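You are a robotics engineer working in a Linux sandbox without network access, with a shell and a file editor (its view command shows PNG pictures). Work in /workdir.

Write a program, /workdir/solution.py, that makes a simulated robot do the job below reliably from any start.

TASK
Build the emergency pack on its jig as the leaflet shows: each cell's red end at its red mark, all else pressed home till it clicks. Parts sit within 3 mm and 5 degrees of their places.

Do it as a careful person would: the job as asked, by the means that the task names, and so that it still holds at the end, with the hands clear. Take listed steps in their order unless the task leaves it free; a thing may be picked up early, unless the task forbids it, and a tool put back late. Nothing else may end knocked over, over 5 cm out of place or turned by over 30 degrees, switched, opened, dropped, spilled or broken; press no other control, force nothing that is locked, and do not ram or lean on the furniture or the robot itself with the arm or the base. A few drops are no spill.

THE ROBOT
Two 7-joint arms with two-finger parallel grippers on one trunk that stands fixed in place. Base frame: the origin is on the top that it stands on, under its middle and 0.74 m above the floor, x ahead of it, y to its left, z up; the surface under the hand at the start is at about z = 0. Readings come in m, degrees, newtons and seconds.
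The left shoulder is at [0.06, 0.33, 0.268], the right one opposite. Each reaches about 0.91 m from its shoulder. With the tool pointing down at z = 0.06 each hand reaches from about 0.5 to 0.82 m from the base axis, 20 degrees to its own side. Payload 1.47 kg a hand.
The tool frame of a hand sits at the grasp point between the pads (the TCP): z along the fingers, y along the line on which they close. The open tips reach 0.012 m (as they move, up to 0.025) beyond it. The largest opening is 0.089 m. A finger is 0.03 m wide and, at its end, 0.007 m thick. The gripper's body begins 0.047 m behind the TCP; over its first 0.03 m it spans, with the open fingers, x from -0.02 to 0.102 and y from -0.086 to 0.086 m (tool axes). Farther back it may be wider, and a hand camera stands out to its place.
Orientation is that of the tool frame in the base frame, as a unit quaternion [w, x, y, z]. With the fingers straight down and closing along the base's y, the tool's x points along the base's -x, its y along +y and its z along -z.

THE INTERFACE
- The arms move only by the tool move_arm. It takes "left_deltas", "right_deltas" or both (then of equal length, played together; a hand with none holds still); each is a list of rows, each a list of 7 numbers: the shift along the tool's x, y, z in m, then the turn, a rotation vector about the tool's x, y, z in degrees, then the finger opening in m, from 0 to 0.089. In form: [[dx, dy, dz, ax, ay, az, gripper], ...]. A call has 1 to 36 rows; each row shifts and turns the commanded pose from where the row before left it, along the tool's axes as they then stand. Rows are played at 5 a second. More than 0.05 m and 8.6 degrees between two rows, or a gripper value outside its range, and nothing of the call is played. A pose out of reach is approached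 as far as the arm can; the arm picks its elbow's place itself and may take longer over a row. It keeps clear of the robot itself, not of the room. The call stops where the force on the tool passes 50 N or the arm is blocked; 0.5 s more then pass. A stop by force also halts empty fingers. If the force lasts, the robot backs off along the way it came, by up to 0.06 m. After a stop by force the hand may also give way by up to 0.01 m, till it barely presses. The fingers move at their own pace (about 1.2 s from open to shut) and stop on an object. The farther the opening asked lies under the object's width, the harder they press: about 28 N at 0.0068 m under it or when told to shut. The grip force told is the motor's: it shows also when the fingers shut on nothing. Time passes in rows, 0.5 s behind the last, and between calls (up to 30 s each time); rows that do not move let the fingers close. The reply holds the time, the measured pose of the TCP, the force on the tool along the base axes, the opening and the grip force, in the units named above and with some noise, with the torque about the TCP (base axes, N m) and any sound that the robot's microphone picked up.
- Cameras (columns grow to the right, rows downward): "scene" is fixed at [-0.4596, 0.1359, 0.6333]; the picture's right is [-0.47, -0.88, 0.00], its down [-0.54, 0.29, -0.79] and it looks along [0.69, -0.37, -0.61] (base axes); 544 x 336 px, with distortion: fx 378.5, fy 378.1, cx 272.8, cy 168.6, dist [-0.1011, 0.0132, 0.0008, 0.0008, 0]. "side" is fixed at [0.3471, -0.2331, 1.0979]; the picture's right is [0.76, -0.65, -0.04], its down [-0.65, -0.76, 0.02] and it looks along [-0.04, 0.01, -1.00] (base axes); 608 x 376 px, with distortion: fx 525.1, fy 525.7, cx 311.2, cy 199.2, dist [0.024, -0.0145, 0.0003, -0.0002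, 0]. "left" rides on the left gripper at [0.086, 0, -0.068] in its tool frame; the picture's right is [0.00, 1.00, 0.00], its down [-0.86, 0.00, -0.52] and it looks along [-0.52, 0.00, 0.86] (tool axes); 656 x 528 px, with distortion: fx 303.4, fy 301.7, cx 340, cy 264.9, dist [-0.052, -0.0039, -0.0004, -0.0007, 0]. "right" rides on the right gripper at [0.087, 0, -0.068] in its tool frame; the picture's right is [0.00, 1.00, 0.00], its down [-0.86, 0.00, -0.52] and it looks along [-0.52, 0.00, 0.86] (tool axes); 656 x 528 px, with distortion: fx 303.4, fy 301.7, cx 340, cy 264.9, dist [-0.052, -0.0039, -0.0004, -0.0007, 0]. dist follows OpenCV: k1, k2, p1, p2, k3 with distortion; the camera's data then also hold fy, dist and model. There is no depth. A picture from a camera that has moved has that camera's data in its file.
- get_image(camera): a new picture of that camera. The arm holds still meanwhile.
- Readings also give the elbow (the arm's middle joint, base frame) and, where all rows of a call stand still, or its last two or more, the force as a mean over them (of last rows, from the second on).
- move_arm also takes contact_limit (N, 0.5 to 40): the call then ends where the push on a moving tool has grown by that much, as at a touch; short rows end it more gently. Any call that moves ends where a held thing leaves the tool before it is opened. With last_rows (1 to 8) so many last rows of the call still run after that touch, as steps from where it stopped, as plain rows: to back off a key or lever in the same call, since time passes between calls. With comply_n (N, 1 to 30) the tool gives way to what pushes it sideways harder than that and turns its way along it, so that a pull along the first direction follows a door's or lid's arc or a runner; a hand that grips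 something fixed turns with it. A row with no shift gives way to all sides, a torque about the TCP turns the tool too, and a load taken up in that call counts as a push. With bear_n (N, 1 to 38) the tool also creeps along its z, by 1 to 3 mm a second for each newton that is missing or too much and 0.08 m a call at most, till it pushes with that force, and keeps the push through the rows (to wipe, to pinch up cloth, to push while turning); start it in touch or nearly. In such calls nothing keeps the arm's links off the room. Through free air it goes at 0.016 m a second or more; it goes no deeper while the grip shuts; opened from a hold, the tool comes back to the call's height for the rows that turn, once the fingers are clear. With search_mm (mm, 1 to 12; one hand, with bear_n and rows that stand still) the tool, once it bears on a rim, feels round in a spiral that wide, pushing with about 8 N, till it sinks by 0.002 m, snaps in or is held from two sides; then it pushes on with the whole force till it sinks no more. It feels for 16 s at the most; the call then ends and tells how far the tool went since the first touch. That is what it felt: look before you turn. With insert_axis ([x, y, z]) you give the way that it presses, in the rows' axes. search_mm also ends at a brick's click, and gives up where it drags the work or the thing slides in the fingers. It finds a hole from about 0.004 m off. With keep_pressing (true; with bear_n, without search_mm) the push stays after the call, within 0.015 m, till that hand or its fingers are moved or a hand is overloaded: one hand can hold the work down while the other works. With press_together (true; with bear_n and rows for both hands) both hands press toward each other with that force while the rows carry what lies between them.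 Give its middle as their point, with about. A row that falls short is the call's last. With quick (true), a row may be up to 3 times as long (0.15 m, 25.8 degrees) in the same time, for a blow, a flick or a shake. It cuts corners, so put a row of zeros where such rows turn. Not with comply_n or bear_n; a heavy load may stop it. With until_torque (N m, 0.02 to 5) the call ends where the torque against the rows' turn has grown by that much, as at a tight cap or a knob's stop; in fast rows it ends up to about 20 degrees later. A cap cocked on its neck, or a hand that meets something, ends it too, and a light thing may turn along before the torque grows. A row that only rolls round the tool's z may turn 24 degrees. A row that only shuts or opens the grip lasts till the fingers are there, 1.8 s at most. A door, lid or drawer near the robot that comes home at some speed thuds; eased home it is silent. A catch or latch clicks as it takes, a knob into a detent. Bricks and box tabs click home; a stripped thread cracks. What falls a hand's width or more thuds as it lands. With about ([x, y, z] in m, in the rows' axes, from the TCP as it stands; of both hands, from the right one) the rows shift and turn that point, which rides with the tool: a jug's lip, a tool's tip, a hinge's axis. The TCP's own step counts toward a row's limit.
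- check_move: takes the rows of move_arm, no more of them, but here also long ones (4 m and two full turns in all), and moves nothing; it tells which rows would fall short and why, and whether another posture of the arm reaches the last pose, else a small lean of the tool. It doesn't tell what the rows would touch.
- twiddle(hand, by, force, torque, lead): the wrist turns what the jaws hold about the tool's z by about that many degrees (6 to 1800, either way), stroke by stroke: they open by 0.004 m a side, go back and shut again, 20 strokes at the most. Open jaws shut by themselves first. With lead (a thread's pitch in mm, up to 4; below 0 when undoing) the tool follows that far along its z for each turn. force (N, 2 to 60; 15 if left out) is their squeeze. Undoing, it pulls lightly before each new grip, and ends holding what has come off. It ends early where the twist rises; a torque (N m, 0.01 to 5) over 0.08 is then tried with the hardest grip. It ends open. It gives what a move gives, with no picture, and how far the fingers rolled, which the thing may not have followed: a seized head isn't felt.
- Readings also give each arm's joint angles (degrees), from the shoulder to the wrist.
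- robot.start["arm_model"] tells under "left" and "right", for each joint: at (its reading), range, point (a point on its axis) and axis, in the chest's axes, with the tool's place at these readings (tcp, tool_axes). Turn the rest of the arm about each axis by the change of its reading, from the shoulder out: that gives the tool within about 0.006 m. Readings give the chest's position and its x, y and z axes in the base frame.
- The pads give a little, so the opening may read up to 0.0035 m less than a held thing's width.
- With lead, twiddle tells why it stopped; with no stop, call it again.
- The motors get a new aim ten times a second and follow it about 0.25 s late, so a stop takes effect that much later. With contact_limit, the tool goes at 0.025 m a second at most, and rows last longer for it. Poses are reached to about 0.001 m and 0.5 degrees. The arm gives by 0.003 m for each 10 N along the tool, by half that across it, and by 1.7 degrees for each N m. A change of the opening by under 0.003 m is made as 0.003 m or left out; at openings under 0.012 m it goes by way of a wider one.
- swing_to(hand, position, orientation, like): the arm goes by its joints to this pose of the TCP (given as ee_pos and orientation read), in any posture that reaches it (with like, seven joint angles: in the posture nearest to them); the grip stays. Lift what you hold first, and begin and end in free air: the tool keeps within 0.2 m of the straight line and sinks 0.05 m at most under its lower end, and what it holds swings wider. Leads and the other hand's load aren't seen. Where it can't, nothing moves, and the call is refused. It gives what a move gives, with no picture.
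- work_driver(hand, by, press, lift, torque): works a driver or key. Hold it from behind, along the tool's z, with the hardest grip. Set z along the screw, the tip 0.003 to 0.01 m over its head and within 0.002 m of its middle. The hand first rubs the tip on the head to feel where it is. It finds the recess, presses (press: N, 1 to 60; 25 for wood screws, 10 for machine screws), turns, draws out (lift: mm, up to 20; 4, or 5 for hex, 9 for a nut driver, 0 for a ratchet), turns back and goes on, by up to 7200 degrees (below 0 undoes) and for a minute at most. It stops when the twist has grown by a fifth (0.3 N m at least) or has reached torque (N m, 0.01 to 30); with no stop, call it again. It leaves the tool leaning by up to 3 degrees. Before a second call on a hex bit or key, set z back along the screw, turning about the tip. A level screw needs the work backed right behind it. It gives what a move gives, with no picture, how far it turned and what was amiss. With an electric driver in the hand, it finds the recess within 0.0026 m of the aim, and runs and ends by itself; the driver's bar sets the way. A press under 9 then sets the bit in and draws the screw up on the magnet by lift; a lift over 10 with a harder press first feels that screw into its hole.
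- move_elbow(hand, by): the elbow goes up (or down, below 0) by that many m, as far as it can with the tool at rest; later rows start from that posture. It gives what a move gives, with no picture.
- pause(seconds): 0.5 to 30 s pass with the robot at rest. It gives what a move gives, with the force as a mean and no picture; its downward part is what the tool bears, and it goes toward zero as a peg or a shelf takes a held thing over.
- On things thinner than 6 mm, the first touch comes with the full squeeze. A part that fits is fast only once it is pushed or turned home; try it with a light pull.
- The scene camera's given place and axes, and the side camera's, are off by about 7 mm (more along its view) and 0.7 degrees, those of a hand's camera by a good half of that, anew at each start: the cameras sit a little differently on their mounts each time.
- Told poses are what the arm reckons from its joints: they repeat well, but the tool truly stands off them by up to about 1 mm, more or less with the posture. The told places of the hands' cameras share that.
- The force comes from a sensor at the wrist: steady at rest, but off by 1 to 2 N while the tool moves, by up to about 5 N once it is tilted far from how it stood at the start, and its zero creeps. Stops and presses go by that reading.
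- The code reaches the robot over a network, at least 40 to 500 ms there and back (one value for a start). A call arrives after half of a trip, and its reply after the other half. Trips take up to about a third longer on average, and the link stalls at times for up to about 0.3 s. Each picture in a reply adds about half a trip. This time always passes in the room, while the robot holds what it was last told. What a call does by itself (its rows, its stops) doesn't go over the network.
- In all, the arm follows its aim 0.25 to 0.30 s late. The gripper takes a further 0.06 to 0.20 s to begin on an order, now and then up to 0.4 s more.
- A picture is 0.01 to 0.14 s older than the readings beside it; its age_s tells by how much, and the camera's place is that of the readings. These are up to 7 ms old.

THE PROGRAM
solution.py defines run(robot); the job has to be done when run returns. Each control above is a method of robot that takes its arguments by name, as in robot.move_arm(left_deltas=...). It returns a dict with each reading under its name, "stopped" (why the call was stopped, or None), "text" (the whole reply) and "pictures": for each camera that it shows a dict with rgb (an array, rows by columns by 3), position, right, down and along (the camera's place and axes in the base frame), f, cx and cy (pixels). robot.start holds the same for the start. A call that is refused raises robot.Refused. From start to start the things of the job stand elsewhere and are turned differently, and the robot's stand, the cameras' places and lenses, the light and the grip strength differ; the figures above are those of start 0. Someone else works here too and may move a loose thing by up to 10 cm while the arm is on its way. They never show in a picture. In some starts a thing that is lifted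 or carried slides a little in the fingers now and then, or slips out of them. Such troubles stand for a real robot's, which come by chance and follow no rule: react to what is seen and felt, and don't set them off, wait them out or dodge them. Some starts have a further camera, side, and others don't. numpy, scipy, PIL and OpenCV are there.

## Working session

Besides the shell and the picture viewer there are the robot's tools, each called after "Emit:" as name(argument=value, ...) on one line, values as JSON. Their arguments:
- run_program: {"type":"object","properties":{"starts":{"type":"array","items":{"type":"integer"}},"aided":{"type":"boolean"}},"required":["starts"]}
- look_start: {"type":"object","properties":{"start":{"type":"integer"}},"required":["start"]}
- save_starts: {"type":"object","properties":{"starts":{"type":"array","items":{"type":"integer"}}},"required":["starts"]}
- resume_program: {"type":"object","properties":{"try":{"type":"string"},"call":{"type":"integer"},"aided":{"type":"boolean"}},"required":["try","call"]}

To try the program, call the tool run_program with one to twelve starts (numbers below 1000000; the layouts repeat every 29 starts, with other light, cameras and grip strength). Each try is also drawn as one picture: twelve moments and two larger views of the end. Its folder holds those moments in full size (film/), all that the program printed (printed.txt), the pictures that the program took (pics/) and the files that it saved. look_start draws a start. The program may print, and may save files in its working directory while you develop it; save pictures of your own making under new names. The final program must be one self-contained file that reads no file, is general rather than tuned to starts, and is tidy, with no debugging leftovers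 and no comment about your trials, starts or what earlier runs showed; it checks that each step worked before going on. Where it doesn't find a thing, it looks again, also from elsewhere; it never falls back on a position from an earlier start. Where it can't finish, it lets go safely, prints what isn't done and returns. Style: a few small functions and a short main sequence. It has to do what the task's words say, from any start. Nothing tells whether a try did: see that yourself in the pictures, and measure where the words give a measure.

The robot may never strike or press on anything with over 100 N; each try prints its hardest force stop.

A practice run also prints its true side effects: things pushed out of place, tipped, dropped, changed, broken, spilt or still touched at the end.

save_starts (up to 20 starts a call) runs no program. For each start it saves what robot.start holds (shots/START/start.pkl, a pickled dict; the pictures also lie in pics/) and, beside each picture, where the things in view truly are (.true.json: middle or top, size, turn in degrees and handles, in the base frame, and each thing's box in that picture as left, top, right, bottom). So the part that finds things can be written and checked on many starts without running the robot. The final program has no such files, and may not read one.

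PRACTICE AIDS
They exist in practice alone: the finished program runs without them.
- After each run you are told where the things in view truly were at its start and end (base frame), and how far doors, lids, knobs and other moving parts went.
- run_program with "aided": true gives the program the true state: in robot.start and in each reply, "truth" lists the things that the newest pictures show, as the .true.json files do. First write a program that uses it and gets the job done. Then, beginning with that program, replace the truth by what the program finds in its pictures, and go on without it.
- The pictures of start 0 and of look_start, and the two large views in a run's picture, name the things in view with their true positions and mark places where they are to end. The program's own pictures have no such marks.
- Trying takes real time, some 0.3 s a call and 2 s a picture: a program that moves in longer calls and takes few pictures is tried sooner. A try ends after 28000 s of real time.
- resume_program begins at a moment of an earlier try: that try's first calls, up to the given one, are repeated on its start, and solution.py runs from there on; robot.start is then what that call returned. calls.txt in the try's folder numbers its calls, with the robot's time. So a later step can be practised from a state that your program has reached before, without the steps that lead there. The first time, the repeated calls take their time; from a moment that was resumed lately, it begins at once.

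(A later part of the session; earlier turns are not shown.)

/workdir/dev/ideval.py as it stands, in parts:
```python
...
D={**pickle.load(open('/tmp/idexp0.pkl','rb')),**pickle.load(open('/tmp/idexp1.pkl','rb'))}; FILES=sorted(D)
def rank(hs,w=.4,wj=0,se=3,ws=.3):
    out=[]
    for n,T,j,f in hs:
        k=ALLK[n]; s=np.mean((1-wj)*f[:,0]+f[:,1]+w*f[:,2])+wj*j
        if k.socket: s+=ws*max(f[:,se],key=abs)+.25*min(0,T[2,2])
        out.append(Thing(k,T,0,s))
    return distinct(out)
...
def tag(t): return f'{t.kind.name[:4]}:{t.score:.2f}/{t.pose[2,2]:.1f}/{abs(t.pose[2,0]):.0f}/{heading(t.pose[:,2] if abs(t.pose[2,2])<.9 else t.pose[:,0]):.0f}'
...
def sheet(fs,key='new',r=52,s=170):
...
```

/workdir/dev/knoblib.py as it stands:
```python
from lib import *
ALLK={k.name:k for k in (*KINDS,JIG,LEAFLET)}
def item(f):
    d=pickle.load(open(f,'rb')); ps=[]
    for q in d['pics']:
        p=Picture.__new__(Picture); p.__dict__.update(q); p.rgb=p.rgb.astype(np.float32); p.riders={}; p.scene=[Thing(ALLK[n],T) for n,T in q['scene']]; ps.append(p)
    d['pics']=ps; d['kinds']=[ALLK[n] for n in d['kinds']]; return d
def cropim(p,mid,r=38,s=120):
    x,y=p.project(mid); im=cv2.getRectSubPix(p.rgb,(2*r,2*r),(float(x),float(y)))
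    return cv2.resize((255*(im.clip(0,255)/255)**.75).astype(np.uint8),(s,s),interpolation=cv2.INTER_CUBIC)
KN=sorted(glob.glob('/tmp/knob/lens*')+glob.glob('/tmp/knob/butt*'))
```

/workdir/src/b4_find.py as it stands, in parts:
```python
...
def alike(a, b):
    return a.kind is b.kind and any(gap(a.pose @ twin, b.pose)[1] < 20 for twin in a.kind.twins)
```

```bash
cd /workdir && cat src/f_plan.py src/b3_parts.py
```

```text
# ---------------------------------------------------------------- planning how to take and put a part

LIFT = .036
AWKWARD = 3.5  # the cost above which it pays to move a part to a better place first
TIP_FROM, TIP_TO = 15, -64  # the pitch of the hand in taking a part that lies on its side, and in standing it up
LEANS = np.array([down() @ turn(*axis * angle) for axis in np.eye(3)[:2] for angle in range(-80, 81, 4)])

Plan = collections.namedtuple('Plan', 'purpose cost arm pose grasp width goal')


def pinch(point, yaw, pitch, floor, width, back=0.):
    """The tool with its fingertips over a point, or back from it toward the camera, their lowest corner at floor."""
    tips = shift(point[0], point[1], floor + .0143 * abs(np.sin(np.radians(pitch)))) @ turn(z=yaw) @ shift(x=-back)
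    return tips @ down(0, pitch) @ shift(z=-tip_reach(width))


def span(thing, yaw):
    """How wide a thing is for fingers whose camera faces along yaw."""
    return np.ptp(moved(turn(z=-yaw), thing.corners)[:, 1])


def best_grasps(purpose, bench, thing, tools, width, extra=0., twins=(np.eye(4),)):
    """For each arm that can take a thing with one of these tool poses, given for each of its twins, the best way."""
    others = [other for other in bench.things if other is not thing]
    for arm in bench.arms:
        cost = arm.costs(tools, width + SLACK, others, LIFT)[1] + (extra(arm) if callable(extra) else extra)
        if cost.min() < np.inf:
            pose = thing.pose @ twins[cost.argmin() * len(twins) // len(tools)]
            yield Plan(purpose, cost.min(), arm, pose, inverse(pose) @ tools[cost.argmin()], width, None)


def seating_plans(bench, thing, seat):
    """Ways to take an upright thing so that the same hold brings it into its seat."""
    kind = thing.kind
    pitches, offsets = ((0, -12, 12, -28, 28), (0, -.04, .04, -.08, .08)) if kind is CASE else ((0, -12, 12), [0])
    ways = np.array(list(itertools.product((0, 180), pitches, offsets)))
    grasps = np.array([pinch(kind.hold + (along, 0, 0), kind.facing + side, pitch, kind.hold[2], kind.width)
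                       for side, pitch, along in ways])

    def at_seat(arm):
        cost = arm.costs(seat @ grasps, kind.width + SLACK, [], LIFT)[1] + abs(ways[:, 1:]) @ (1 / 8, 12)
        return np.concatenate([cost + 2 * abs(twin[2, 0]) for twin in kind.twins])

    tools = np.concatenate([thing.pose @ twin @ grasps for twin in kind.twins])
    return best_grasps('seat', bench, thing, tools, kind.width, at_seat, kind.twins)


def tipping_plans(bench, thing):
    """Ways to take a small thing by the corners of the pads, so that turning the hand brings its top up."""
    top, floor = thing.pose[:3, 2], 1.3 * MM if thing.kind.small else thing.middle[2]
    for way in [top] if top[2] > -.7 else [side * thing.pose[:3, axis] for axis in (0, 1) for side in (-1, 1)]:
        yaw = heading(-way)
        back = .0165 - span(thing, yaw + 90) / 2
        tools = [pinch(thing.middle, yaw, TIP_FROM, floor, span(thing, yaw), back)]
        yield from best_grasps('tip', bench, thing, tools, span(thing, yaw))


def righted(thing, grasp, width):
    """How to set a held thing down with the hand clear of the bench: so that it falls upright, or else on its side."""
    shape, hand, poses = thing.kind.shape, hand_balls(width + SLACK), LEANS @ inverse(grasp)
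    up, lowest = poses[:, 2, :3], (LEANS[:, 2, :3] @ hand[:, :3].T - hand[:, 3]).min(1)
    free = (up @ shape.corners.T).min(1) + poses[:, 2, 3] < lowest - 4 * MM
    safe = (abs(up[:, :2]) * shape.size[2] < up[:, 2:] * shape.size[:2] / 2).all(1) | (abs(up[:, 2]) < .04)
    return resting(shape, max(poses[free & safe], key=lambda pose: pose[2, 2], default=thing.pose))[0]


def turning_plans(bench, thing):
    """Ways to take a large thing that lies upset, so that it can be let go leaning toward upright."""
    level = heading(thing.pose[:3, np.argmin(abs(thing.pose[2, :2]))])
    floor = max(0, thing.corners[:, 2].min(), thing.corners[:, 2].max() - .03) + 2 * MM
    for yaw in (level, level + 90):
        width, length = span(thing, yaw), span(thing, yaw + 90)
        if width + SLACK < OPEN and not width + .01 < length < OPEN - SLACK:  # the flat side may be hollow
            ways = np.array(list(itertools.product((0, 180), range(-60, 41, 20), (.016, .024, .032), (0, .014))))
            tools = np.array([pinch(thing.middle, yaw + side, pitch, floor + higher * (pitch == 0), width,
                                    np.sign(pitch) * (length / 2 - inset)) for side, pitch, inset, higher in ways])
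            grasps, body = inverse(thing.pose) @ tools, np.array([ball for ball in hand_balls(width) if ball[3] > .009])
            room = clearance(np.array([np.c_[moved(tool, body[:, :3]), body[:, 3]] for tool in tools]), thing.pieces())
            tilt = np.arccos([.999 * righted(thing, grasp, width)[2, 2] for grasp in grasps]) + 9 * (room < 3 * MM)
            cost = 7 * np.maximum(tilt, .5) + abs(ways[:, 1:]) @ (1 / 40, -50, 0)
            cost = np.where(tilt < np.arccos(.999 * thing.pose[2, 2]) - .3, cost - cost.min() + tilt, np.inf)
            yield from best_grasps('turn', bench, thing, tools, width, cost)


def moving_plans(bench, thing):
    """Ways to take a thing just to put it elsewhere: the hand may lean far, and be askew or off its middle."""
    kind, corners = thing.kind, thing.corners
    usual, lowest = moved(thing.pose, kind.hold)[2] + 3.5 * MM * (kind is BOARD), max(corners[:, 2].min(), 0) + 1.5 * MM
    level = heading(thing.pose[:3, np.argmin(abs(thing.pose[2, :2]))])
    pitches, heights = (range(-60, 41, 20), (0, 3.5, 7)) if thing.stray else (range(-60, 41, 10), [0])
    offsets = range(-2, 3) if thing.stray or kind is CELL else range(-1, 2)
    ways = np.array(list(itertools.product((0, 180), pitches, offsets, heights)))
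    for skew in range(0, 180, 18):
        frame = turn(z=level + skew)
        floor = lowest if kind.small or kind is CELL and abs(frame[:3, 1] @ thing.pose[:3, 1]) > .9 else usual
        solid = moved(inverse(frame), corners[corners[:, 2] > floor])
        middle, (length, width, _) = (solid.min(0) + solid.max(0)) / 2, np.ptp(solid, axis=0)
        if width + SLACK < OPEN:
            stride = .04 if length > .1 else .005 if kind.small else .0065
            tools = [pinch(moved(frame, middle + (along * stride, 0, 0)), level + skew + side, pitch, floor + up * MM,
                           width, -np.clip(.3 * pitch, -9, 9) * MM) for side, pitch, along, up in ways]
            square = min(1, abs(frame[:3, 1] @ thing.pose[:3, :3]).max())
            askew = 1.5 * np.sin(2 * np.arccos(square)) * (len(kind.twins) < 12 or abs(thing.pose[2, 2]) < .8)
            yield from best_grasps('move', bench, thing, tools, width, abs(ways[:, 1:]) @ (1 / 40, .6, .25) + askew)


def easiest_first(plans):
    return sorted(plans, key=lambda plan: plan.cost)


def next_plans(bench, thing, seat):
    """The ways to take a thing one step toward its seat from where it lies, the easiest first."""
    righting = turning_plans if thing.kind in UPSETS else tipping_plans
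    return easiest_first(seating_plans(bench, thing, seat) if thing.upright else righting(bench, thing))


def outcome(thing, plan):
    """The pose near the origin in which a thing is set down by a plan, and the pose in which it comes to rest."""
    tool, shape = thing.pose @ plan.grasp, thing.kind.shape
    if plan.purpose != 'turn':
        tilt = heading((thing.pose[2, 2], np.linalg.norm(thing.pose[:2, 2])))
        pitches = np.minimum(tilt, (TIP_FROM - TIP_TO, 90)) * (plan.purpose == 'tip')
        return resting(shape, *[tool @ turn(y=pitch) @ inverse(plan.grasp) for pitch in pitches])
    posed = righted(thing, plan.grasp, plan.width)
    edge, axis = min(moved(posed, shape.corners), key=lambda corner: corner[2]), np.cross(posed[:3, 2], (0, 0, 1))
    fall = turn(*axis / (np.linalg.norm(axis) + 1e-9) * heading((posed[2, 2], np.linalg.norm(axis))))
    return posed, shift(*edge) @ fall @ shift(*-edge) @ posed if posed[2, 2] > .04 else posed


def free_spots(bench, thing, plan, posed, ended):
    """Spots near the work that have room for a thing as it is set down and for the hand, and a cost for each."""
    extent = np.concatenate([moved(pose, thing.kind.shape.frame()) for pose in (posed, ended)])
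    hand = hand_balls(plan.width + SLACK)
    hand = moved(posed @ plan.grasp, hand[:, :3]) - hand[:, 3:] * (0, 0, 1)
    hand = hand[hand[:, 2] < hand[:, 2].min() + .03]
    random, squares = np.random.default_rng(bench.failures), bench.squares.reshape(-1, 3)
    squares = squares[abs(np.linalg.norm(squares[:, :2] - plan.arm.chain.foot, axis=1) - .48) < .24]
    spots = planar(*squares[random.integers(len(squares), size=4000), :2].T, random.uniform(0, 360, 4000))
    room = np.minimum(bench.openness(spots, extent, thing) - .02, bench.openness(spots, hand, thing) - .012)
    places = spots[:, :3, 3]
    dislike = sum(np.linalg.norm(places - end, axis=1) for end in (thing.middle, bench.jig.middle))
    dislike += 4 * (.15 - clearance(balls_at(places + (0, 0, .1)), bench.tall, .15))
    dislike += 8 * np.maximum(0, .15 - places[:, 0])
    order = np.argsort(dislike + (.6 + bench.failures) * random.random(len(spots)))
    keep = order[room[order] > 0][:200]
    return spots[keep], 1.5 * dislike[keep] + np.maximum(0, 1 - room[keep] / .03)


def with_goal(bench, thing, seat, plan, limit):
    """The plan with a free spot to put the thing on, from which the next step costs less than limit; or None."""
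    posed, ended = outcome(thing, plan)
    spots, cost = free_spots(bench, thing, plan, posed, ended)
    if not len(spots):
        return None
    others, plans = [other for other in bench.things if other is not thing], []
    cost += plan.arm.costs(spots @ posed @ plan.grasp, plan.width + SLACK, others, LIFT)[1]
    for rank, i in enumerate(np.argsort(cost)[:80]):
        if cost[i] < np.inf and not (plans and (rank > 12 or cost[i] > min(plan.cost for plan in plans) - .5)):
            then = [step.cost for step in next_plans(bench, Thing(thing.kind, spots[i] @ ended), seat)]
            plans += [plan._replace(cost=cost[i] + c, goal=spots[i] @ posed) for c in then[:1] if c < limit]
    return next(iter(easiest_first(plans)), None)


def choose_plan(bench, thing, seat):
    """How to go on with a thing: to its seat, upright, or to a better place."""
    direct = [] if thing.stray and thing.kind.small and not thing.sure else next_plans(bench, thing, seat)

    def options():
        yield from (plan for plan in direct if plan.cost < AWKWARD)
        moves = easiest_first(moving_plans(bench, thing))
        yield from easiest_first(direct + [plan._replace(cost=plan.cost + 1) for plan in moves[:6]])

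    limit = direct[0].cost - .7 if thing.upright and direct else np.inf
    for plan in options():
        plan = plan if plan.purpose == 'seat' else with_goal(bench, thing, seat, plan, limit)
        if plan:
            return plan
    bench.explore(bench.jig.middle)
    raise Trouble(f'no way was found to take the {thing.kind.name}')


# ---------------------------------------------------------------- the parts and their places

def resting(shape, *turns):
    """The poses in which a shape lies on the bench after these turns, its middle over the origin."""
    poses = [shift(*-moved(T, shape.middle)) @ T for T in turns]
    return [raised(T, -moved(T, shape.corners)[:, 2].min()) for T in poses]


class Kind:
    """A kind of thing. It is recognised by its mark colour, and looks the same after its twin turns.

    It is held over the point hold (x, y, lowest fingertip height), across width, with the camera facing along
    facing. It first meets its seat entry millimetres above it, and is past all rims below the height inside.
    A push fit clicks, the others drop in. One that is let go above its seat is then pressed on its top.
    socket is the size of the hole in its bottom.
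    """

    def __init__(self, name, mark, pieces, hold=(0, 0, 0), facing=0, width=0, entry=0, clicks=False, twins=(0,),
                 socket=None):
        self.name, self.mark, self.shape, self.socket = name, CODE[mark], Shape(*pieces), socket
        self.hold, self.facing, self.width, self.entry = np.multiply(hold, MM), facing, width * MM, entry * MM
        self.clicks, self.twins = clicks, [turn(z=angle) for angle in twins]
        self.inside = max(2.2, entry - 1.5 if clicks else .45 * entry) * MM
        self.small, self.let_go = self.shape.size.max() < .025, 0.
        falls = [turn(x=90), turn(y=90), turn(x=180)] if self.small else []
        self.rests = resting(self.shape, turn(), *falls)


def brick(name, colour, size, socket, hold, facing, *marks):
    body = box(colour, about(0, size[0]), about(0, size[1]), (0, size[2]), .7)
    return Kind(name, colour, [body, *marks], hold, facing, size[0 if facing else 1], 6.4, True, (0, 180), socket)


def knob(name, colour, stem):
    """A round head on a stem; after a fall it may also lean on both."""
    pieces = [drum(colour, 0, 0, (7.9, 3.8), (7.9, 11.7), (5.9, 13.8)),
              drum(colour, 0, 0, (stem - 1, 0), (stem, 1), (stem, 3.8))]
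    kind = Kind(name, colour, pieces, (0, 0, 4.5), 0, 16, 3.4, True, range(0, 360, 30))
    kind.rests = resting(kind.shape, *[turn(x=angle) for angle in (0, 90, heading((8.4 - stem, 3.8)), 180)])
    return kind


def hood(colour, half, closed):
    """The walls of the lid and of the cover, closed at one end."""
    return [box(colour, (-half, half), (-28.9, 28.9), (27.5, 29.9)),
            box(colour, (closed * (half - 2.5), closed * half), (-28.9, 28.9), (0, 29.9)),
            *[box(colour, (-half, half), (side * 26.5, side * 28.9), (0, 29.9)) for side in (-1, 1)]]


BAYS = ((34.25, 1), (68.5, -1), (102.75, 1))
JIG = Kind('jig', 'grey', [patch('grey', (-159.5, 159.5), (-49.5, 49.5), 8.7),
                           *[drum('yellow', x, 10, (3, 10), (3, 16.2), (1.2, 19.6)) for x in (-135, 135)]])
JIG.rests = [np.eye(4)]
LEAFLET = Kind('leaflet', 'grey', [patch('white', (-210, 210), (3, 305), 0)])
LEAN = turn(x=60)
CASE = Kind('case', 'red', [
    box('white', (-128, 128), (-29, 29), (0, 3.7)), box('white', (-142, 142), (1, 19), (0, 3.6)),
    *[box('white', (-125, 125), (23 * side, 26 * side), (1, 10.7)) for side in (-1, 1)],
    *[box('white', (122 * side, 125 * side), (-26, 26), (1, 10.7)) for side in (-1, 1)],
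    *[box('white', about(x + side, 2.5), (-16, 16), (1, 16)) for x, _ in BAYS for side in (-13.25, 13.25)],
    *[box('white', about(-111, 5.6), about(y, 9.6), (1, 10.3)) for y in (-11.75, 11.75)],
    *[patch('red', about(x, 16), about(14.8 * side, 10.2), 3.7) for x, side in BAYS]], (10, 0, 5), 0, 52, 9.6)
BOARD = Kind('board', 'yellow', [
    box('olive', (-53, 53), (-22, 22), (0, 1.6)),
    patch('orange', about(-42, 15.3), about(11.2, 20.4), 1.6), box('black', about(-42, 5.6), about(11.2, 11), (1, 7.6)),
    patch('lime', about(-42, 15.3), about(-11.2, 20.4), 1.6), box('black', about(-42, 5.6), about(-11.2, 8), (1, 7.6)),
    patch('blue', about(-5, 18.2), about(10.5, 18.4), 1.6), box('black', about(-5, 9.6), about(10.5, 8.3), (1, 7.6)),
    patch('red', about(-5, 20.2), about(-13, 13.1), 1.6), box('black', about(-5, 11), about(-13, 3.9), (1, 7.6)),
    *[box('yellow', (20, 38), (2.5 * side, 10 * side), (1.6, 18.5), .8) for side in (-1, 1)],
    box('black', (19.8, 38.2), (-3.45, 3.45), (1.6, 18.8)),
    *[drum('black', 46, y, (3.7, 1.6), (3.7, 10.4)) for y in (-4, -14)]], (25, 0, 8), 0, 20, 6.5)
FUSE = brick('fuse', 'red', (19, 11, 16), (11.5, 4.5), (0, 0, 6), 0, patch('white', (-4.5, 4.5), (-1.6, 1.6), 16))
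RELAY = brick('relay', 'blue', (17, 16, 16.7), (10, 9), (0, 9.5, 6), 90, patch('white', (-5.5, 5.5), (-4, 4), 16.7))
GREEN = brick('green terminal', 'lime', (13, 16, 16), (6, 8.5), (0, 2, 6), 90,
              *[spot('metal', 0, y, 2.1, 16) for y in (-3.7, 3.7)])
ORANGE = brick('orange terminal', 'orange', (13, 19, 16), (6, 11.5), (0, 4, 6), 90,
               *[spot('metal', 0, y, 2, 16) for y in (-6, 0, 6)])
CORD = brick('cord grip', 'black', (12, 18, 17), (6, 10), (0, 4, 10.5), 90)
CORD.let_go = 3.2 * MM  # any lower, the terminals leave the fingers no room to open
CELL = Kind('cell', 'yellow', [(colour, points[:, [1, 2, 0]] + (0, 0, 11.5)) for colour, points in (
    drum('yellow', 0, 0, (10.2, -21.2), (11.45, -20), (11.45, 11)), spot('metal', 0, 0, 5, 21.2),
    drum('red', 0, 0, (11.45, 11), (11.45, 20), (10.2, 21.2)))], (0, 0, 9), 0, 43, 13)
CELL.twins = [shift(z=.0115) @ turn(y=angle) @ shift(z=-.0115) for angle in (0, -15, 15, -30, 30)]
CELL.rests = [raised(CELL.rests[0], 3.5 * MM), CELL.rests[0]]
LID = Kind('lid', 'green', [*hood('white', 96, 1), patch('green', (-10, 90), (-23, 23), 29.9),
                            *[spot(colour, x, 0, 10.5, 29.9) for colour, x in (('red', -70), ('green', -35))],
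                            *[spot('white', x, 0, 8.3, 29.95) for x in (-70, -35)]], (5, 0, 10), 0, 58, 7, True)
SIGN = np.array([(x, y, z) for x, y in ((-14.1, -11.9), (14.1, -11.9), (0, 13.8)) for z in (29.9, 29.95)])
COVER = Kind('cover', 'yellow', [*hood('grey', 30, -1), ('yellow', SIGN)], (0, 0, 10), 0, 58, 7, True)
LENS, BUTTON = knob('lens', 'green', 3.9), knob('button', 'red', 4.6)

# How the large parts may come to lie after a fall.
UPSETS = {CASE: [turn(x=180)], BOARD: [turn(x=180) @ turn(y=10), turn(x=125), turn(x=-125)],
          LID: [turn(x=angle) for angle in (90, 180, 270)],
          COVER: [turn(x=angle) for angle in (90, 180, 270)] + [turn(y=90), turn(y=-90)]}

Step = collections.namedtuple('Step', 'kind parent seat')


def step(kind, parent, x, y, z, yaw=0):
    return Step(kind, parent, shift(x * MM, y * MM, z * MM) @ turn(z=yaw))


# The leaflet's steps: each part, what it goes on, and where. On the jig, x runs from the terminals to the cells.
STEPS = [step(CASE, JIG, 0, 0, 10), step(BOARD, CASE, -42, 0, 6),
         step(FUSE, BOARD, -5, -13, 1.6), step(RELAY, BOARD, -5, 10.5, 1.6),
         step(GREEN, BOARD, -42, -11.2, 1.6, 180), step(ORANGE, BOARD, -42, 11.2, 1.6),
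         step(CORD, CASE, -111, -11.75, 4, 180), step(CORD, CASE, -111, 11.75, 4),
         *[step(CELL, CASE, x, 0, 3.7, 90 - 90 * side) for x, side in BAYS],
         step(LID, CASE, 32, 0, 3.7), step(COVER, CASE, -98, 0, 3.7),
         step(LENS, LID, -35, 0, 26.5), step(BUTTON, LID, -70, 0, 26.5)]
KINDS = sorted({step.kind.name: step.kind for step in STEPS}.values(), key=lambda kind: -kind.shape.size.max())


class Thing:
    """A thing where it was last seen, from how far, and how well it matched.

    A sure one has been examined, and this way of lying matched best by lead. A stray one may lie on other things.
    """

    def __init__(self, kind, pose, distance=0., score=1.):
        self.kind, self.pose, self.distance, self.score = kind, pose, distance, score
        self.sure, self.lead, self.stray = False, 0., False

    @property
    def middle(self):
        return moved(self.pose, self.kind.shape.middle)

    @property
    def corners(self):
        return moved(self.pose, self.kind.shape.corners)

    @property
    def upright(self):
        return self.pose[2, 2] > .8

    @property
    def merit(self):
        return self.score - self.distance + .3 * self.sure + .3 * (not self.kind.small)

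    def block(self):
        return block(self.pose @ shift(*self.kind.shape.middle), self.kind.shape.size / 2)

    def pieces(self):
        """The thing as obstacles, piece by piece."""
        bounds = [(hull.min_bound, hull.max_bound) for hull in self.kind.shape.hulls]
        return [block(self.pose @ shift(*(low + high) / 2), (high - low) / 2) for low, high in bounds]
```

```bash
cd /workdir && cat src/g_work.py; diff src/f_plan.py /tmp/src_v1/f_plan.py; cat dev/plantest.py; cat dev/ideval.py; cat dev/idexp.py
```

```text
# ---------------------------------------------------------------- taking and putting

def hover(arm, tool, height):
    """Swings to this height over a tool pose."""
    q, cost = arm.costs([tool], arm.opening, [], height, -1)
    if cost[0] == np.inf or arm.room(q, [TOP], arm.opening)[0] < .01:
        raise Trouble(f'the {arm.name} arm cannot reach the place')
    arm.swing(q[0])


def approach(bench, thing, plan):
    """Brings the open fingers just over a thing, checking in a picture that it is still there."""
    arm, thing.pose = plan.arm, plan.pose
    arm.prepare_grip(plan.width + SLACK)
    hover(arm, thing.pose @ plan.grasp, LIFT)
    thing.sure = False
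    for _ in range(3):
        before, picture = thing.pose, arm.picture()
        pose, support = settle(thing, [picture], (10, 5, 3, 2), (3, 3, 0, 0, 0, 8 * (len(thing.kind.twins) < 12)))
        log('over', thing.kind.name, np.multiply(gap(before, pose), (1e3, 1)), support, presence(picture, thing, pose))  #dev
        if (support - .15 if thing.kind.small else presence(picture, thing, pose)) < .25 * .75 ** bench.failures:
            raise Trouble(f'the {thing.kind.name} is no longer where it was seen')
        thing.pose = pose
        arm.line(bench.over(pose @ plan.grasp, LIFT - .012))
        if gap(before, pose)[0] < 2.5 * MM:
            break
    log_truth(bench, thing)  #dev


def take(bench, thing, plan):
    """Takes a thing as planned and lifts it."""
    arm = plan.arm
    approach(bench, thing, plan)
    arm.line(thing.pose @ plan.grasp, .004, contact_limit=6)
    if gap(arm.pose, thing.pose @ plan.grasp)[0] > 2.5 * MM:
        raise Trouble(f'the fingers met something on the way to the {thing.kind.name}')
    arm.grip(0)
    if not (.006 if plan.purpose in ('move', 'turn') else plan.width - 4.5 * MM) < arm.width < 1.14 * plan.width:
        arm.grip(plan.width + SLACK)
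        raise Trouble(f'the fingers did not close on the {thing.kind.name}')
    arm.load, arm.held, arm.holding = thing, inverse(arm.pose) @ thing.pose, (arm.width, arm.squeeze)
    bench.loose.remove(thing)
    bench.bare |= bench.footprint(thing)
    arm.rise(LIFT)


def release(arm, tool, slack=.01):
    """Lets go of the held thing. The hand springs aside then, so it returns to the tool pose before it rises."""
    thing, arm.load = arm.load, None
    thing.pose = arm.pose @ arm.held
    arm.grip(min(arm.width + slack, OPEN))
    arm.aim = arm.pose
    if abs((inverse(tool) @ arm.pose)[1, 3]) > slack / 8:
        arm.line(raised(tool, MM))
    arm.rise(LIFT)
    return thing


def put(bench, arm, goal):
    """Sets the held thing down on the bench."""
    tool = goal @ inverse(arm.held)
    hover(arm, tool, LIFT)
    if not arm.line(raised(tool, 3 * MM), .004, contact_limit=6)['stopped']:
        arm.line(raised(tool, -2 * MM), .0007, contact_limit=4)
    thing = release(arm, arm.pose)
    thing.sure = not thing.stray
    bench.loose.append(thing)


def clear_hands(bench):
    """Brings the hands up into free air, and puts what they hold back where it was taken."""
    for arm in bench.arms:
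        if arm.pose[2, 3] < .09:
            arm.rise(.1 - arm.pose[2, 3], contact_limit=15)
        if arm.load:
            put(bench, arm, arm.load.pose)


# ---------------------------------------------------------------- seating

PLAY = 2.2 * MM  # a part that is this close above its seat has entered it


def measure_hold(arm, picture):
    """How the held thing sits in the fingers; it may have slid along them or, more rarely, turned between them."""
    tool, around = inverse(arm.mount @ arm.correction), shift(z=tip_reach(arm.width) - .006)

    def fit(slide, sigma, reaches, doubt):
        def held(x):
            return around @ nudge(x) @ shift(z=slide * MM) @ inverse(around) @ arm.held

        x, support = adjust([(picture, arm.load)], lambda x: [tool @ held(x)], sigma, reaches)
        return support - doubt - .15 * min(abs(x[0]), 1.2), held(x)

    fits = [fit(slide, (.5, .5, .6, 0, 0, .5), (6, 3, 2), .012 * abs(slide) + .08 * (slide < 0))
            for slide in np.arange(-7.5, 11 if arm.load.kind.small else 18, 2.5)]
    merit, pose = max(*fits, fit(0, (4, .5, 4, .3, 6, .5), (24, 12, 6, 3, 2), .22), key=lambda fit: fit[0])
    log('hold', (inverse(around) @ pose @ inverse(arm.held) @ around)[:3, 3] * 1e3, rotation_vector(pose @ inverse(arm.held)), merit)  #dev
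    if merit < .05 or not arm.load.kind.small and presence(picture, arm.load, arm.pose @ pose) < .12:
        raise Trouble(f'the {arm.load.kind.name} is not in the fingers as it should be')
    return pose


def measure_seat(bench, pictures, step):
    """Where a step's seat is, going by the edges of the jig in the pictures."""
    jig, support = settle(bench.jig, pictures, (6, 3, 2), (.7, .7, .6, .15, .15, .3))
    log('parent', np.r_[(inverse(bench.jig.pose) @ jig)[:3, 3] * 1e3, rotation_vector(inverse(bench.jig.pose) @ jig), [0] * 6], support)  #dev
    return jig @ inverse(bench.jig.pose) @ bench.seat(step) if support > .4 else bench.seat(step)


def line_up(bench, arm, step):
    """Brings the held part just over its seat; returns the pose of the tool with the part home."""
    tool, pictures = bench.seat(step) @ inverse(arm.held), []
    top = max(thing.corners[:, 2].max() for thing in (bench.jig, *bench.seated))
    height = top + .018 - bench.seat(step)[2, 3]
    hover(arm, tool, height)
    for _ in range(3):
        pictures.append(arm.picture())
        before, arm.held = tool, measure_hold(arm, pictures[-1])
        tool = measure_seat(bench, pictures, step) @ inverse(arm.held)
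        arm.line(raised(tool, height))
        if np.less(gap(before, tool), (2.5 * MM, 2)).all():
            break
    arm.line(raised(tool, step.kind.entry + 3 * MM), .004, contact_limit=5)
    log('aim', (inverse(tool) @ arm.pose)[:3, 3] * 1e3, rotation_vector(inverse(tool) @ arm.pose))  #dev
    return tool


def press(arm, tool, forces):
    """Presses harder and harder until there is a click, or the tool is past where the part would be home."""
    for force in forces:
        if not arm.bench.clicked and arm.above(tool) > -2 * MM:
            arm.bear(force)
            log('press', force, (inverse(tool) @ arm.pose)[:3, 3] * 1e3, rotation_vector(inverse(tool) @ arm.pose))  #dev


def enter(arm, tool, kind):
    """Goes down with the held part and, if it lands on a rim, feels for its seat; False if something is in the way."""
    firm = kind.clicks and not kind.let_go
    rim = kind.inside if not firm else -PLAY if kind.socket else PLAY
    arm.line(raised(tool, kind.let_go or -2 * MM), .001, contact_limit=3)
    touch = arm.pose
    log('touch', (inverse(tool) @ arm.pose)[:3, 3] * 1e3)  #dev
    if arm.above(tool) > kind.entry + 4.5 * MM:
        return False
    if arm.above(tool) > rim:
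        press(arm, tool, (10, 17) if firm else (9,))
    if not arm.bench.clicked and arm.above(touch) > -1.5 * MM and arm.above(tool) > rim:
        arm.bear(2)
        arm.stay(4, bear_n=12 if firm else 9, search_mm=4, insert_axis=(-arm.pose[2, :3]).tolist())
        log('search', (inverse(tool) @ arm.pose)[:3, 3] * 1e3, rotation_vector(inverse(tool) @ arm.pose))  #dev
        aside = (arm.pose - tool)[:2, 3]
        arm.line(shift(*aside * max(0, 1 - MM / np.linalg.norm(aside)), arm.above(tool)) @ tool)
    return True


def push_home(arm, tool, kind):
    """Presses the held part in and eases off, or holds it where it is to be let go; returns the tool's pose there."""
    if kind.let_go and not arm.bench.clicked:
        while arm.above(tool) < kind.let_go - .7 * MM and arm.aim[2, 3] < tool[2, 3] + .012:
            arm.rise(kind.let_go - arm.above(tool))
        return arm.pose
    press(arm, tool, (17, 24, 30, 36) if kind.clicks else ())
    arm.bear(18)
    log('home', (inverse(tool) @ arm.pose)[:3, 3] * 1e3, rotation_vector(inverse(tool) @ arm.pose))  #dev
    home = arm.pose
    arm.bear(2)
    return home


def height_left(arm, tool):
    """How far the held part still is above its seat; it may have slid up between the fingers."""
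    if arm.bench.clicked:
        return 0.
    if arm.load.kind.let_go:
        return arm.above(tool)
    seat = tool @ arm.held
    arm.held = measure_hold(arm, arm.picture())
    log('engaged', (arm.pose @ arm.held - seat)[:3, 3] * 1e3)  #dev
    return (arm.pose @ arm.held - seat)[2, 3]


def press_on_top(bench, thing):
    """Presses a part home with the shut fingertips; returns the arm, and whether the top is felt at its height."""
    kind, ways = thing.kind, np.array(list(itertools.product((0, 180), (0, -8, 8, -16, 16))))
    tools = [thing.pose @ pinch(kind.hold, kind.facing + side, pitch, kind.shape.high[2], 0) for side, pitch in ways]

    def extra(arm):
        return abs(ways[:, 1]) / 5 + [gap(arm.pose, tool)[1] / 180 for tool in tools] + arm.parked

    for plan in sorted(best_grasps('press', bench, thing, tools, 0, extra), key=lambda plan: plan.cost):
        arm, top = plan.arm, thing.pose @ plan.grasp
        arm.prepare_grip(0)
        hover(arm, top, LIFT - .01)
        arm.line(raised(top, kind.entry + 3 * MM), .004, contact_limit=5)
        arm.line(raised(top, -4 * MM), .001, contact_limit=3)
        log('top touch', (inverse(top) @ arm.pose)[:3, 3] * 1e3)  #dev
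        if arm.above(top) < kind.entry + 3 * MM:
            arm.bear(11)
            press(arm, top, (20, 26, 32, 38) if kind.clicks else ())
            arm.bear(20)
        height = arm.above(top)
        log('top height', height * 1e3)  #dev
        arm.bear(2)
        arm.rise(LIFT)
        arm.prepare_grip(kind.width + SLACK)
        return arm, -3 * MM < height < 1.7 * MM
    raise Trouble(f'no hand can press on the {kind.name}')


def sits_well(bench, picture, thing, parent):
    """Whether a picture shows a part down in its place."""
    views = [(picture, each) for each in {bench.jig: 0, parent: 0, thing: 0}]
    around = shift(*thing.middle)

    def pose(each, x):
        return around @ nudge(x) @ nudge(x[6:] * (each is thing)) @ inverse(around) @ each.pose

    x, _ = adjust(views, lambda x: [inverse(picture.camera) @ pose(each, x) for _, each in views],
                  (.7, .7, .6, .15, .15, .3, .4, .4, 3, 2, 2, 1), (10, 5, 3, 2))
    log('sits', x[:6], x[6:], presence(picture, thing, pose(thing, x)))  #dev
    level = x[8] < (4 if bench.clicked else 2.5) and np.linalg.norm(x[9:]) < 5
    return level and presence(picture, thing, pose(thing, x)) > .25


def is_home(bench, thing, parent, arm):
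    """Whether a part gives two signs out of three: its click, its look from above, its height to the touch."""
    if arm and (bench.clicked or not thing.kind.clicks) and sits_well(bench, arm.picture(), thing, parent):
        return True
    arm, felt = press_on_top(bench, thing)
    signs = [felt, bench.clicked or not thing.kind.clicks]
    return all(signs) or any(signs) and sits_well(bench, arm.picture(), thing, parent)


def confirm(bench, step, arm=None):
    """Counts the part in a step's seat as fitted if it is home, and as astray if it is not."""
    thing = Thing(step.kind, bench.seat(step))
    bench.seated.append(thing)
    with contextlib.suppress(Trouble):
        if is_home(bench, thing, bench.parent(step), arm):
            return
    thing.stray = True
    bench.loose.append(bench.seated.pop())
    raise Trouble(f'the {step.kind.name} is not home')


def seat_part(bench, arm, step):
    """Puts the held part into its seat, presses it home and checks it."""
    bench.clicked = False
    for _ in range(3):
        tool = line_up(bench, arm, step)
        if enter(arm, tool, step.kind):
            home = push_home(arm, tool, step.kind)
            height = height_left(arm, tool)
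            if height < step.kind.inside:
                release(arm, home, .003 if max(height, 0) < step.kind.let_go / 2 else .01)
                return confirm(bench, step, arm if height < 1.2 * MM else None)
        arm.rise(.015)
    raise Trouble(f'the {step.kind.name} did not go into its seat')


def fell_in(thing, seat):
    """Whether a part lies so far in its seat that it only needs pressing."""
    corners = thing.kind.shape.corners
    offsets = [abs(moved(thing.pose @ twin, corners) - moved(seat, corners)).max(0) for twin in thing.kind.twins]
    return np.less(offsets, (3 * MM, 3 * MM, thing.kind.inside)).all(1).any()


# ---------------------------------------------------------------- the job

def fit_part(bench, step):
    """Finds the part for a step and seats it, standing it up or moving it first where that is needed."""
    bench.failures, bench.clicked, seat = 0, False, bench.seat(step)
    for _ in range(16):
        try:
            clear_hands(bench)
            thing = bench.find(step)
            if fell_in(thing, seat):
                bench.loose.remove(thing)
                return confirm(bench, step)
            plan = choose_plan(bench, thing, seat)
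            log_plan(bench, thing, plan)  #dev
            take(bench, thing, plan)
            if plan.purpose == 'seat':
                return seat_part(bench, plan.arm, step)
            put(bench, plan.arm, plan.goal)
            thing.stray = plan.purpose == 'turn'
        except Trouble as trouble:
            print(f'Trying again: {trouble}.')
            bench.failures += 1
            log_failure(bench, trouble)  #dev
    raise Trouble(f'the {step.kind.name} could not be fitted')


def prepare(bench):
    bench.find_jig()
    bench.make_room()
    bench.calibrate()
    bench.survey()


def withdraw(bench):
    """Leaves the hands empty and clear of the work."""
    with contextlib.suppress(Failure, bench.robot.Refused):
        clear_hands(bench)
    for arm in bench.arms:
        with contextlib.suppress(Failure, bench.robot.Refused):
            if arm.load:
                arm.rise(-arm.pose[2, 3], step=.004, contact_limit=5)
                release(arm, arm.pose)
            if arm.rest is not None:
                arm.park()


def run(robot):
    bench = Bench(robot)
    try:
        prepare(bench)
        for step in STEPS[len(bench.seated):]:
            log_state(bench)  #dev
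            fit_part(bench, step)
        print('The pack is built.')
    except (Failure, robot.Refused) as failure:
        print(f'Stopped: {failure}. Not fitted:', ', '.join(step.kind.name for step in STEPS[len(bench.seated):]))
    withdraw(bench)
49c49
<     """Ways to take a small thing by the corners of the pads, so that turning the hand brings its top up."""
---
>     """Ways to take a small thing by the corners of the pads, so that a quarter turn brings its top further up."""
51c51
<     for way in [top] if top[2] > -.7 else [side * thing.pose[:3, axis] for axis in (0, 1) for side in (-1, 1)]:
---
>     for way in [top] if abs(top[2]) < .7 else [side * thing.pose[:3, axis] for axis in (0, 1) for side in (-1, 1)]:
102,103c102
<             square = min(1, abs(frame[:3, 1] @ thing.pose[:3, :3]).max())
<             askew = 1.5 * np.sin(2 * np.arccos(square)) * (len(kind.twins) < 12 or abs(thing.pose[2, 2]) < .8)
---
>             askew = 1.5 * abs(np.sin(np.radians(2 * skew))) * (len(kind.twins) < 12)
121,122c120
<         tilt = heading((thing.pose[2, 2], np.linalg.norm(thing.pose[:2, 2])))
<         pitches = np.minimum(tilt, (TIP_FROM - TIP_TO, 90)) * (plan.purpose == 'tip')
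---
>         pitches = (TIP_FROM - TIP_TO, 90) if plan.purpose == 'tip' else (0, 0)
import sys
from lib import *
Arm.picture=lambda self:None
def test(i,seed=0,verbose=False):
    B=true_bench(i,np.random.default_rng(seed) if seed else None); out=[]; t0=time.process_time()
    for st in STEPS:
        B.failures=0; seat=B.parent(st).pose@st.seat; s=st.kind.name[:4]+':'
        thing=next((t for t in B.loose if t.kind is st.kind),None)
        if thing is None:
            B.seated.append(Thing(st.kind,seat)); continue
        for n in range(5):
            stage='look'
            try:
                for a in B.arms:
                    if a.load: a.load=None
                B.close_look(thing)
                stage='plan'; plan=choose_plan(B,thing,seat); arm=plan.arm
                stage='take'; arm.other.park(); arm.grip(plan.width+SLACK); thing.pose=plan.pose; hover(arm,thing.pose@plan.grasp,LIFT)
                arm.opening=0.; arm.load,arm.held,arm.holding=thing,inverse(plan.grasp),(0,0); B.loose.remove(thing); B.bare|=B.footprint(thing)
                try:
                    if plan.goal is None:
                        stage='seat'; top=max(moved(t.pose,t.kind.shape.corners)[:,2].max() for t in (B.jig,*B.seated))
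                        hover(arm,seat@plan.grasp,top+.012-seat[2,3]); arm.load=None; thing.pose=seat; B.seated.append(thing); s+=f'S{arm.name[0]}{plan.cost:.0f}'; break
                    stage='put'; hover(arm,plan.goal@plan.grasp,LIFT)
                except Trouble:
                    B.loose.append(thing); raise
                arm.load=None; B.loose.append(thing); g=plan.goal
                tip=plan.purpose=='tip'
                if tip:
                    T=g@plan.grasp@turn(y=90+(TIP_TO-TIP_FROM))@inverse(plan.grasp); T=resting(thing.kind.shape,T)[0]
                    thing.pose=shift(*moved(g,thing.kind.shape.middle)[:2])@T
                else: thing.pose=g
                s+=('T' if tip else 'M')+arm.name[0]+('' if tip else f'({np.degrees(np.arcsin((g@plan.grasp)[2,0])):.0f})')
            except Trouble as e:
                B.failures+=1; s+=f'[{stage}]'
                if verbose: print(st.kind.name,stage,e,thing.middle.round(3))
        else:
            s+='FAIL'; B.loose.remove(thing); thing.pose=seat; B.seated.append(thing)
        out.append(s)
    print(i,' '.join(o for o in out if verbose or '[' in o or 'M' in o or o[-1] not in '012'),'swings',B.robot.n,'cpu',round(time.process_time()-t0),flush=True)
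if __name__=='__main__':
    for i in sys.argv[2:]: test(int(i),int(sys.argv[1]))
from knoblib import *
D={**pickle.load(open('/tmp/idexp0.pkl','rb')),**pickle.load(open('/tmp/idexp1.pkl','rb'))}; FILES=sorted(D)
def rank(hs,w=.4,wj=0,se=3,ws=.3):
    out=[]
    for n,T,j,f in hs:
        k=ALLK[n]; s=np.mean((1-wj)*f[:,0]+f[:,1]+w*f[:,2])+wj*j
        if k.socket: s+=ws*max(f[:,se],key=abs)+.25*min(0,T[2,2])
        out.append(Thing(k,T,0,s))
    return distinct(out)
def old(f): return [Thing(ALLK[n],T,0,s) for n,T,s in D[f]['old']]
def tag(t): return f'{t.kind.name[:4]}:{t.score:.2f}/{t.pose[2,2]:.1f}/{abs(t.pose[2,0]):.0f}/{heading(t.pose[:,2] if abs(t.pose[2,2])<.9 else t.pose[:,0]):.0f}'
def axes(p,mid,t,col,im,r,s):
    c=p.project(mid); f=lambda P:tuple(int(v) for v in (p.project(P)-c+r)*s/(2*r))
    lo,hi=t.kind.shape.low,t.kind.shape.high
    if t.kind.socket:
        q=[moved(t.pose,(a*t.kind.socket[0]*MM/2,b*t.kind.socket[1]*MM/2,0)) for a,b in ((1,1),(1,-1),(-1,-1),(-1,1))]
        if moved(inverse(t.pose),p.eye)[2]<0:
            for i in range(4): cv2.line(im,f(q[i]),f(q[i-1]),col,1,cv2.LINE_AA)
    cv2.arrowedLine(im,f(moved(t.pose,(0,0,hi[2]))),f(moved(t.pose,(0,0,hi[2]+.007))),col,1,cv2.LINE_AA,tipLength=.3)
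def sheet(fs,key='new',r=52,s=170):
    ims=[]
    for f in fs:
        d=item(f); n=rank(D[f][key]); o=old(f); print(FILES.index(f),f[10:-4],'| old',*map(tag,o[:2]),'| new',*map(tag,n[:2]))
        for j in range(3):
            if j>=len(d['pics']): ims.append(np.zeros((s,s,3),np.uint8)); continue
            p=d['pics'][j]; im=cropim(p,d['middle'],r,s)
            if 'cord' in f: im=(255*(im/255)**.65).astype(np.uint8)
            axes(p,d['middle'],o[0],(255,0,255),im,r,s); axes(p,d['middle'],n[0],(255,255,0),im,r,s); cv2.putText(im,str(FILES.index(f)),(2,12),0,.45,(255,255,0),1); ims.append(im)
    montage(ims,12,'/workdir/view/a.png')
from knoblib import *
import lib
exec(open('/workdir/dev/oldid.py').read().replace('socket_evidence(thing, picture) for','(socket_evidence(thing, picture) if kind.socket else 0) for'))
FILES=sorted(glob.glob('/tmp/knob/*'))
def feats(kinds,ps,middle):
    out=[]
    for t in distinct(t for k in kinds for t in ways_of_lying(k,ps,middle))[:16]:
        f=[]
        for p in ps:
            pose,sup=settle(t,[p],(8,4,2),(2,2,0,0,0,2))
            f.append((sup,agreement(p,t.kind,pose)[0],shading(p,t.kind.shape,pose),socket_evidence(t,p) if t.kind.socket else 0,socket_evidence(Thing(t.kind,pose),p) if t.kind.socket else 0))
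        out.append((t.kind.name,t.pose,t.score,np.array(f)))
    return out
if __name__=='__main__':
    k=int(sys.argv[1]); out={}
    for f in FILES[k::2]:
        d=item(f); t0=time.time(); new=feats(d['kinds'],d['pics'],d['middle']); t1=time.time()
        old=[(t.kind.name,t.pose,t.score) for t in old_identify(d['kinds'],d['pics'],d['middle'],Thing(LENS,np.eye(4)))]
        out[f]=dict(new=new,old=old,t=(t1-t0,time.time()-t1),first=feats(d['kinds'],d['pics'][:1],d['middle']) if len(d['pics'])>1 else new)
    pickle.dump(out,open(f'/tmp/idexp{k}.pkl','wb'))
```

```bash
cd /workdir && ./r <<'E'
from ideval import *
def rk(hs,cut):
    best=max(j for n,T,j,f in hs)
    return rank([h for h in hs if h[2]>=cut*best or not ALLK[h[0]].socket])
for key in ('new','first'):
  for cut in (.5,.6,.7):
    ch=[]; few=0
    for i,f in enumerate(FILES):
        a=rank(D[f][key]); b=rk(D[f][key],cut)
        few+=len(b)<2
        if not alike(a[0],b[0]): ch.append(i)
    print(key,cut,ch,few)
# weight on joint support
for wj in (.3,.5):
    print(wj,[i for i,f in enumerate(FILES) if not alike(rank(D[f]['new'])[0],rank(D[f]['new'],wj=wj)[0])])
# first-look acceptance
for thr in (1.3,1.6,1.75,1.9):
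  for lead in (.15,.2,.25):
    acc=wrong=0; W=[]
    for i,f in enumerate(FILES):
        a=rank(D[f]['first']); b=rank(D[f]['new'])
        if a[0].score>max(thr,a[1].score+lead):
            acc+=1
            if not alike(a[0],b[0]): W.append(i)
    print(thr,lead,acc,len(FILES),W)
E
```

```text
Still running in the background as job /tmp/bash_jobs.1000/add4ced93224 (pid 14071).
```

```bash
cat /tmp/bash_jobs.1000/add4ced93224/stdout
```

```text
new 0.5 [621] 0
new 0.6 [615, 621] 10
new 0.7 [581, 615, 621] 24
first 0.5 [] 0
first 0.6 [615] 12
first 0.7 [615] 25
0.3 [224, 237, 303, 308, 326, 327, 637]
0.5 [199, 224, 237, 241, 244, 285, 303, 308, 326, 327, 637]
1.3 0.15 749 1054 [361, 621]
1.3 0.2 708 1054 []
1.3 0.25 663 1054 []
1.6 0.15 748 1054 [361, 621]
1.6 0.2 708 1054 []
1.6 0.25 663 1054 []
1.75 0.15 747 1054 [361, 621]
1.75 0.2 708 1054 []
1.75 0.25 663 1054 []
1.9 0.15 737 1054 [361, 621]
1.9 0.2 702 1054 []
1.9 0.25 659 1054 []
```

```bash
cd /workdir && ./r <<'E'
from ideval import *
sheet([FILES[i] for i in (615,621,581,361)])
for i in (615,621,581,361):
    hs=D[FILES[i]]['new']; best=max(h[2] for h in hs)
    for t in rank(hs)[:3]:
        h=next(h for h in hs if h[1] is t.pose); print(i,tag(t),round(h[2]/best,2),h[3][:,3].round(1))
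E
```

```text
615 gree_031_start24_287 | old gree:1.42/1.0/0/-97 gree:1.25/0.0/0/172 | new gree:2.06/0.0/0/-95 gree:1.87/1.0/0/-96
621 gree_039_start153_203 | old gree:0.52/0.0/0/167 lens:0.42/0.8/0/-15 | new gree:1.03/0.0/0/166 lens:0.89/0.0/0/-43
581 gree_027_start5_190 | old gree:0.54/0.0/1/-80 gree:0.49/0.0/0/-79 | new gree:0.90/0.0/1/-80 gree:0.77/0.0/0/-81
361 cord_052_start199_465 | old cord:1.39/1.0/0/-158 cord:1.01/0.0/0/112 | new cord:1.89/1.0/0/-158 cord:1.63/0.0/0/112
615 gree:2.06/0.0/0/-95 0.52 [1.3 1.4 1.8]
615 gree:1.87/1.0/0/-96 1.0 [-0. -0. -0.]
615 lens:1.84/0.0/0/131 0.48 [0. 0. 0.]
621 gree:1.03/0.0/0/166 0.43 [ 1. -0. -0.]
621 lens:0.89/0.0/0/-43 0.32 [0. 0. 0.]
621 gree:0.75/0.0/1/156 1.0 [-0.6 -0.  -0. ]
581 gree:0.90/0.0/1/-80 0.68 [-0. -0. -0.]
581 gree:0.77/0.0/0/-81 0.56 [-0. -0. -0.]
581 lens:0.75/0.8/0/-135 0.32 [0. 0. 0.]
361 cord:1.89/1.0/0/-158 1.0 [-0. -0.]
361 cord:1.63/0.0/0/112 0.74 [-0.9 -0. ]
361 cord:1.63/0.0/0/-68 0.75 [-0. -1.]
```

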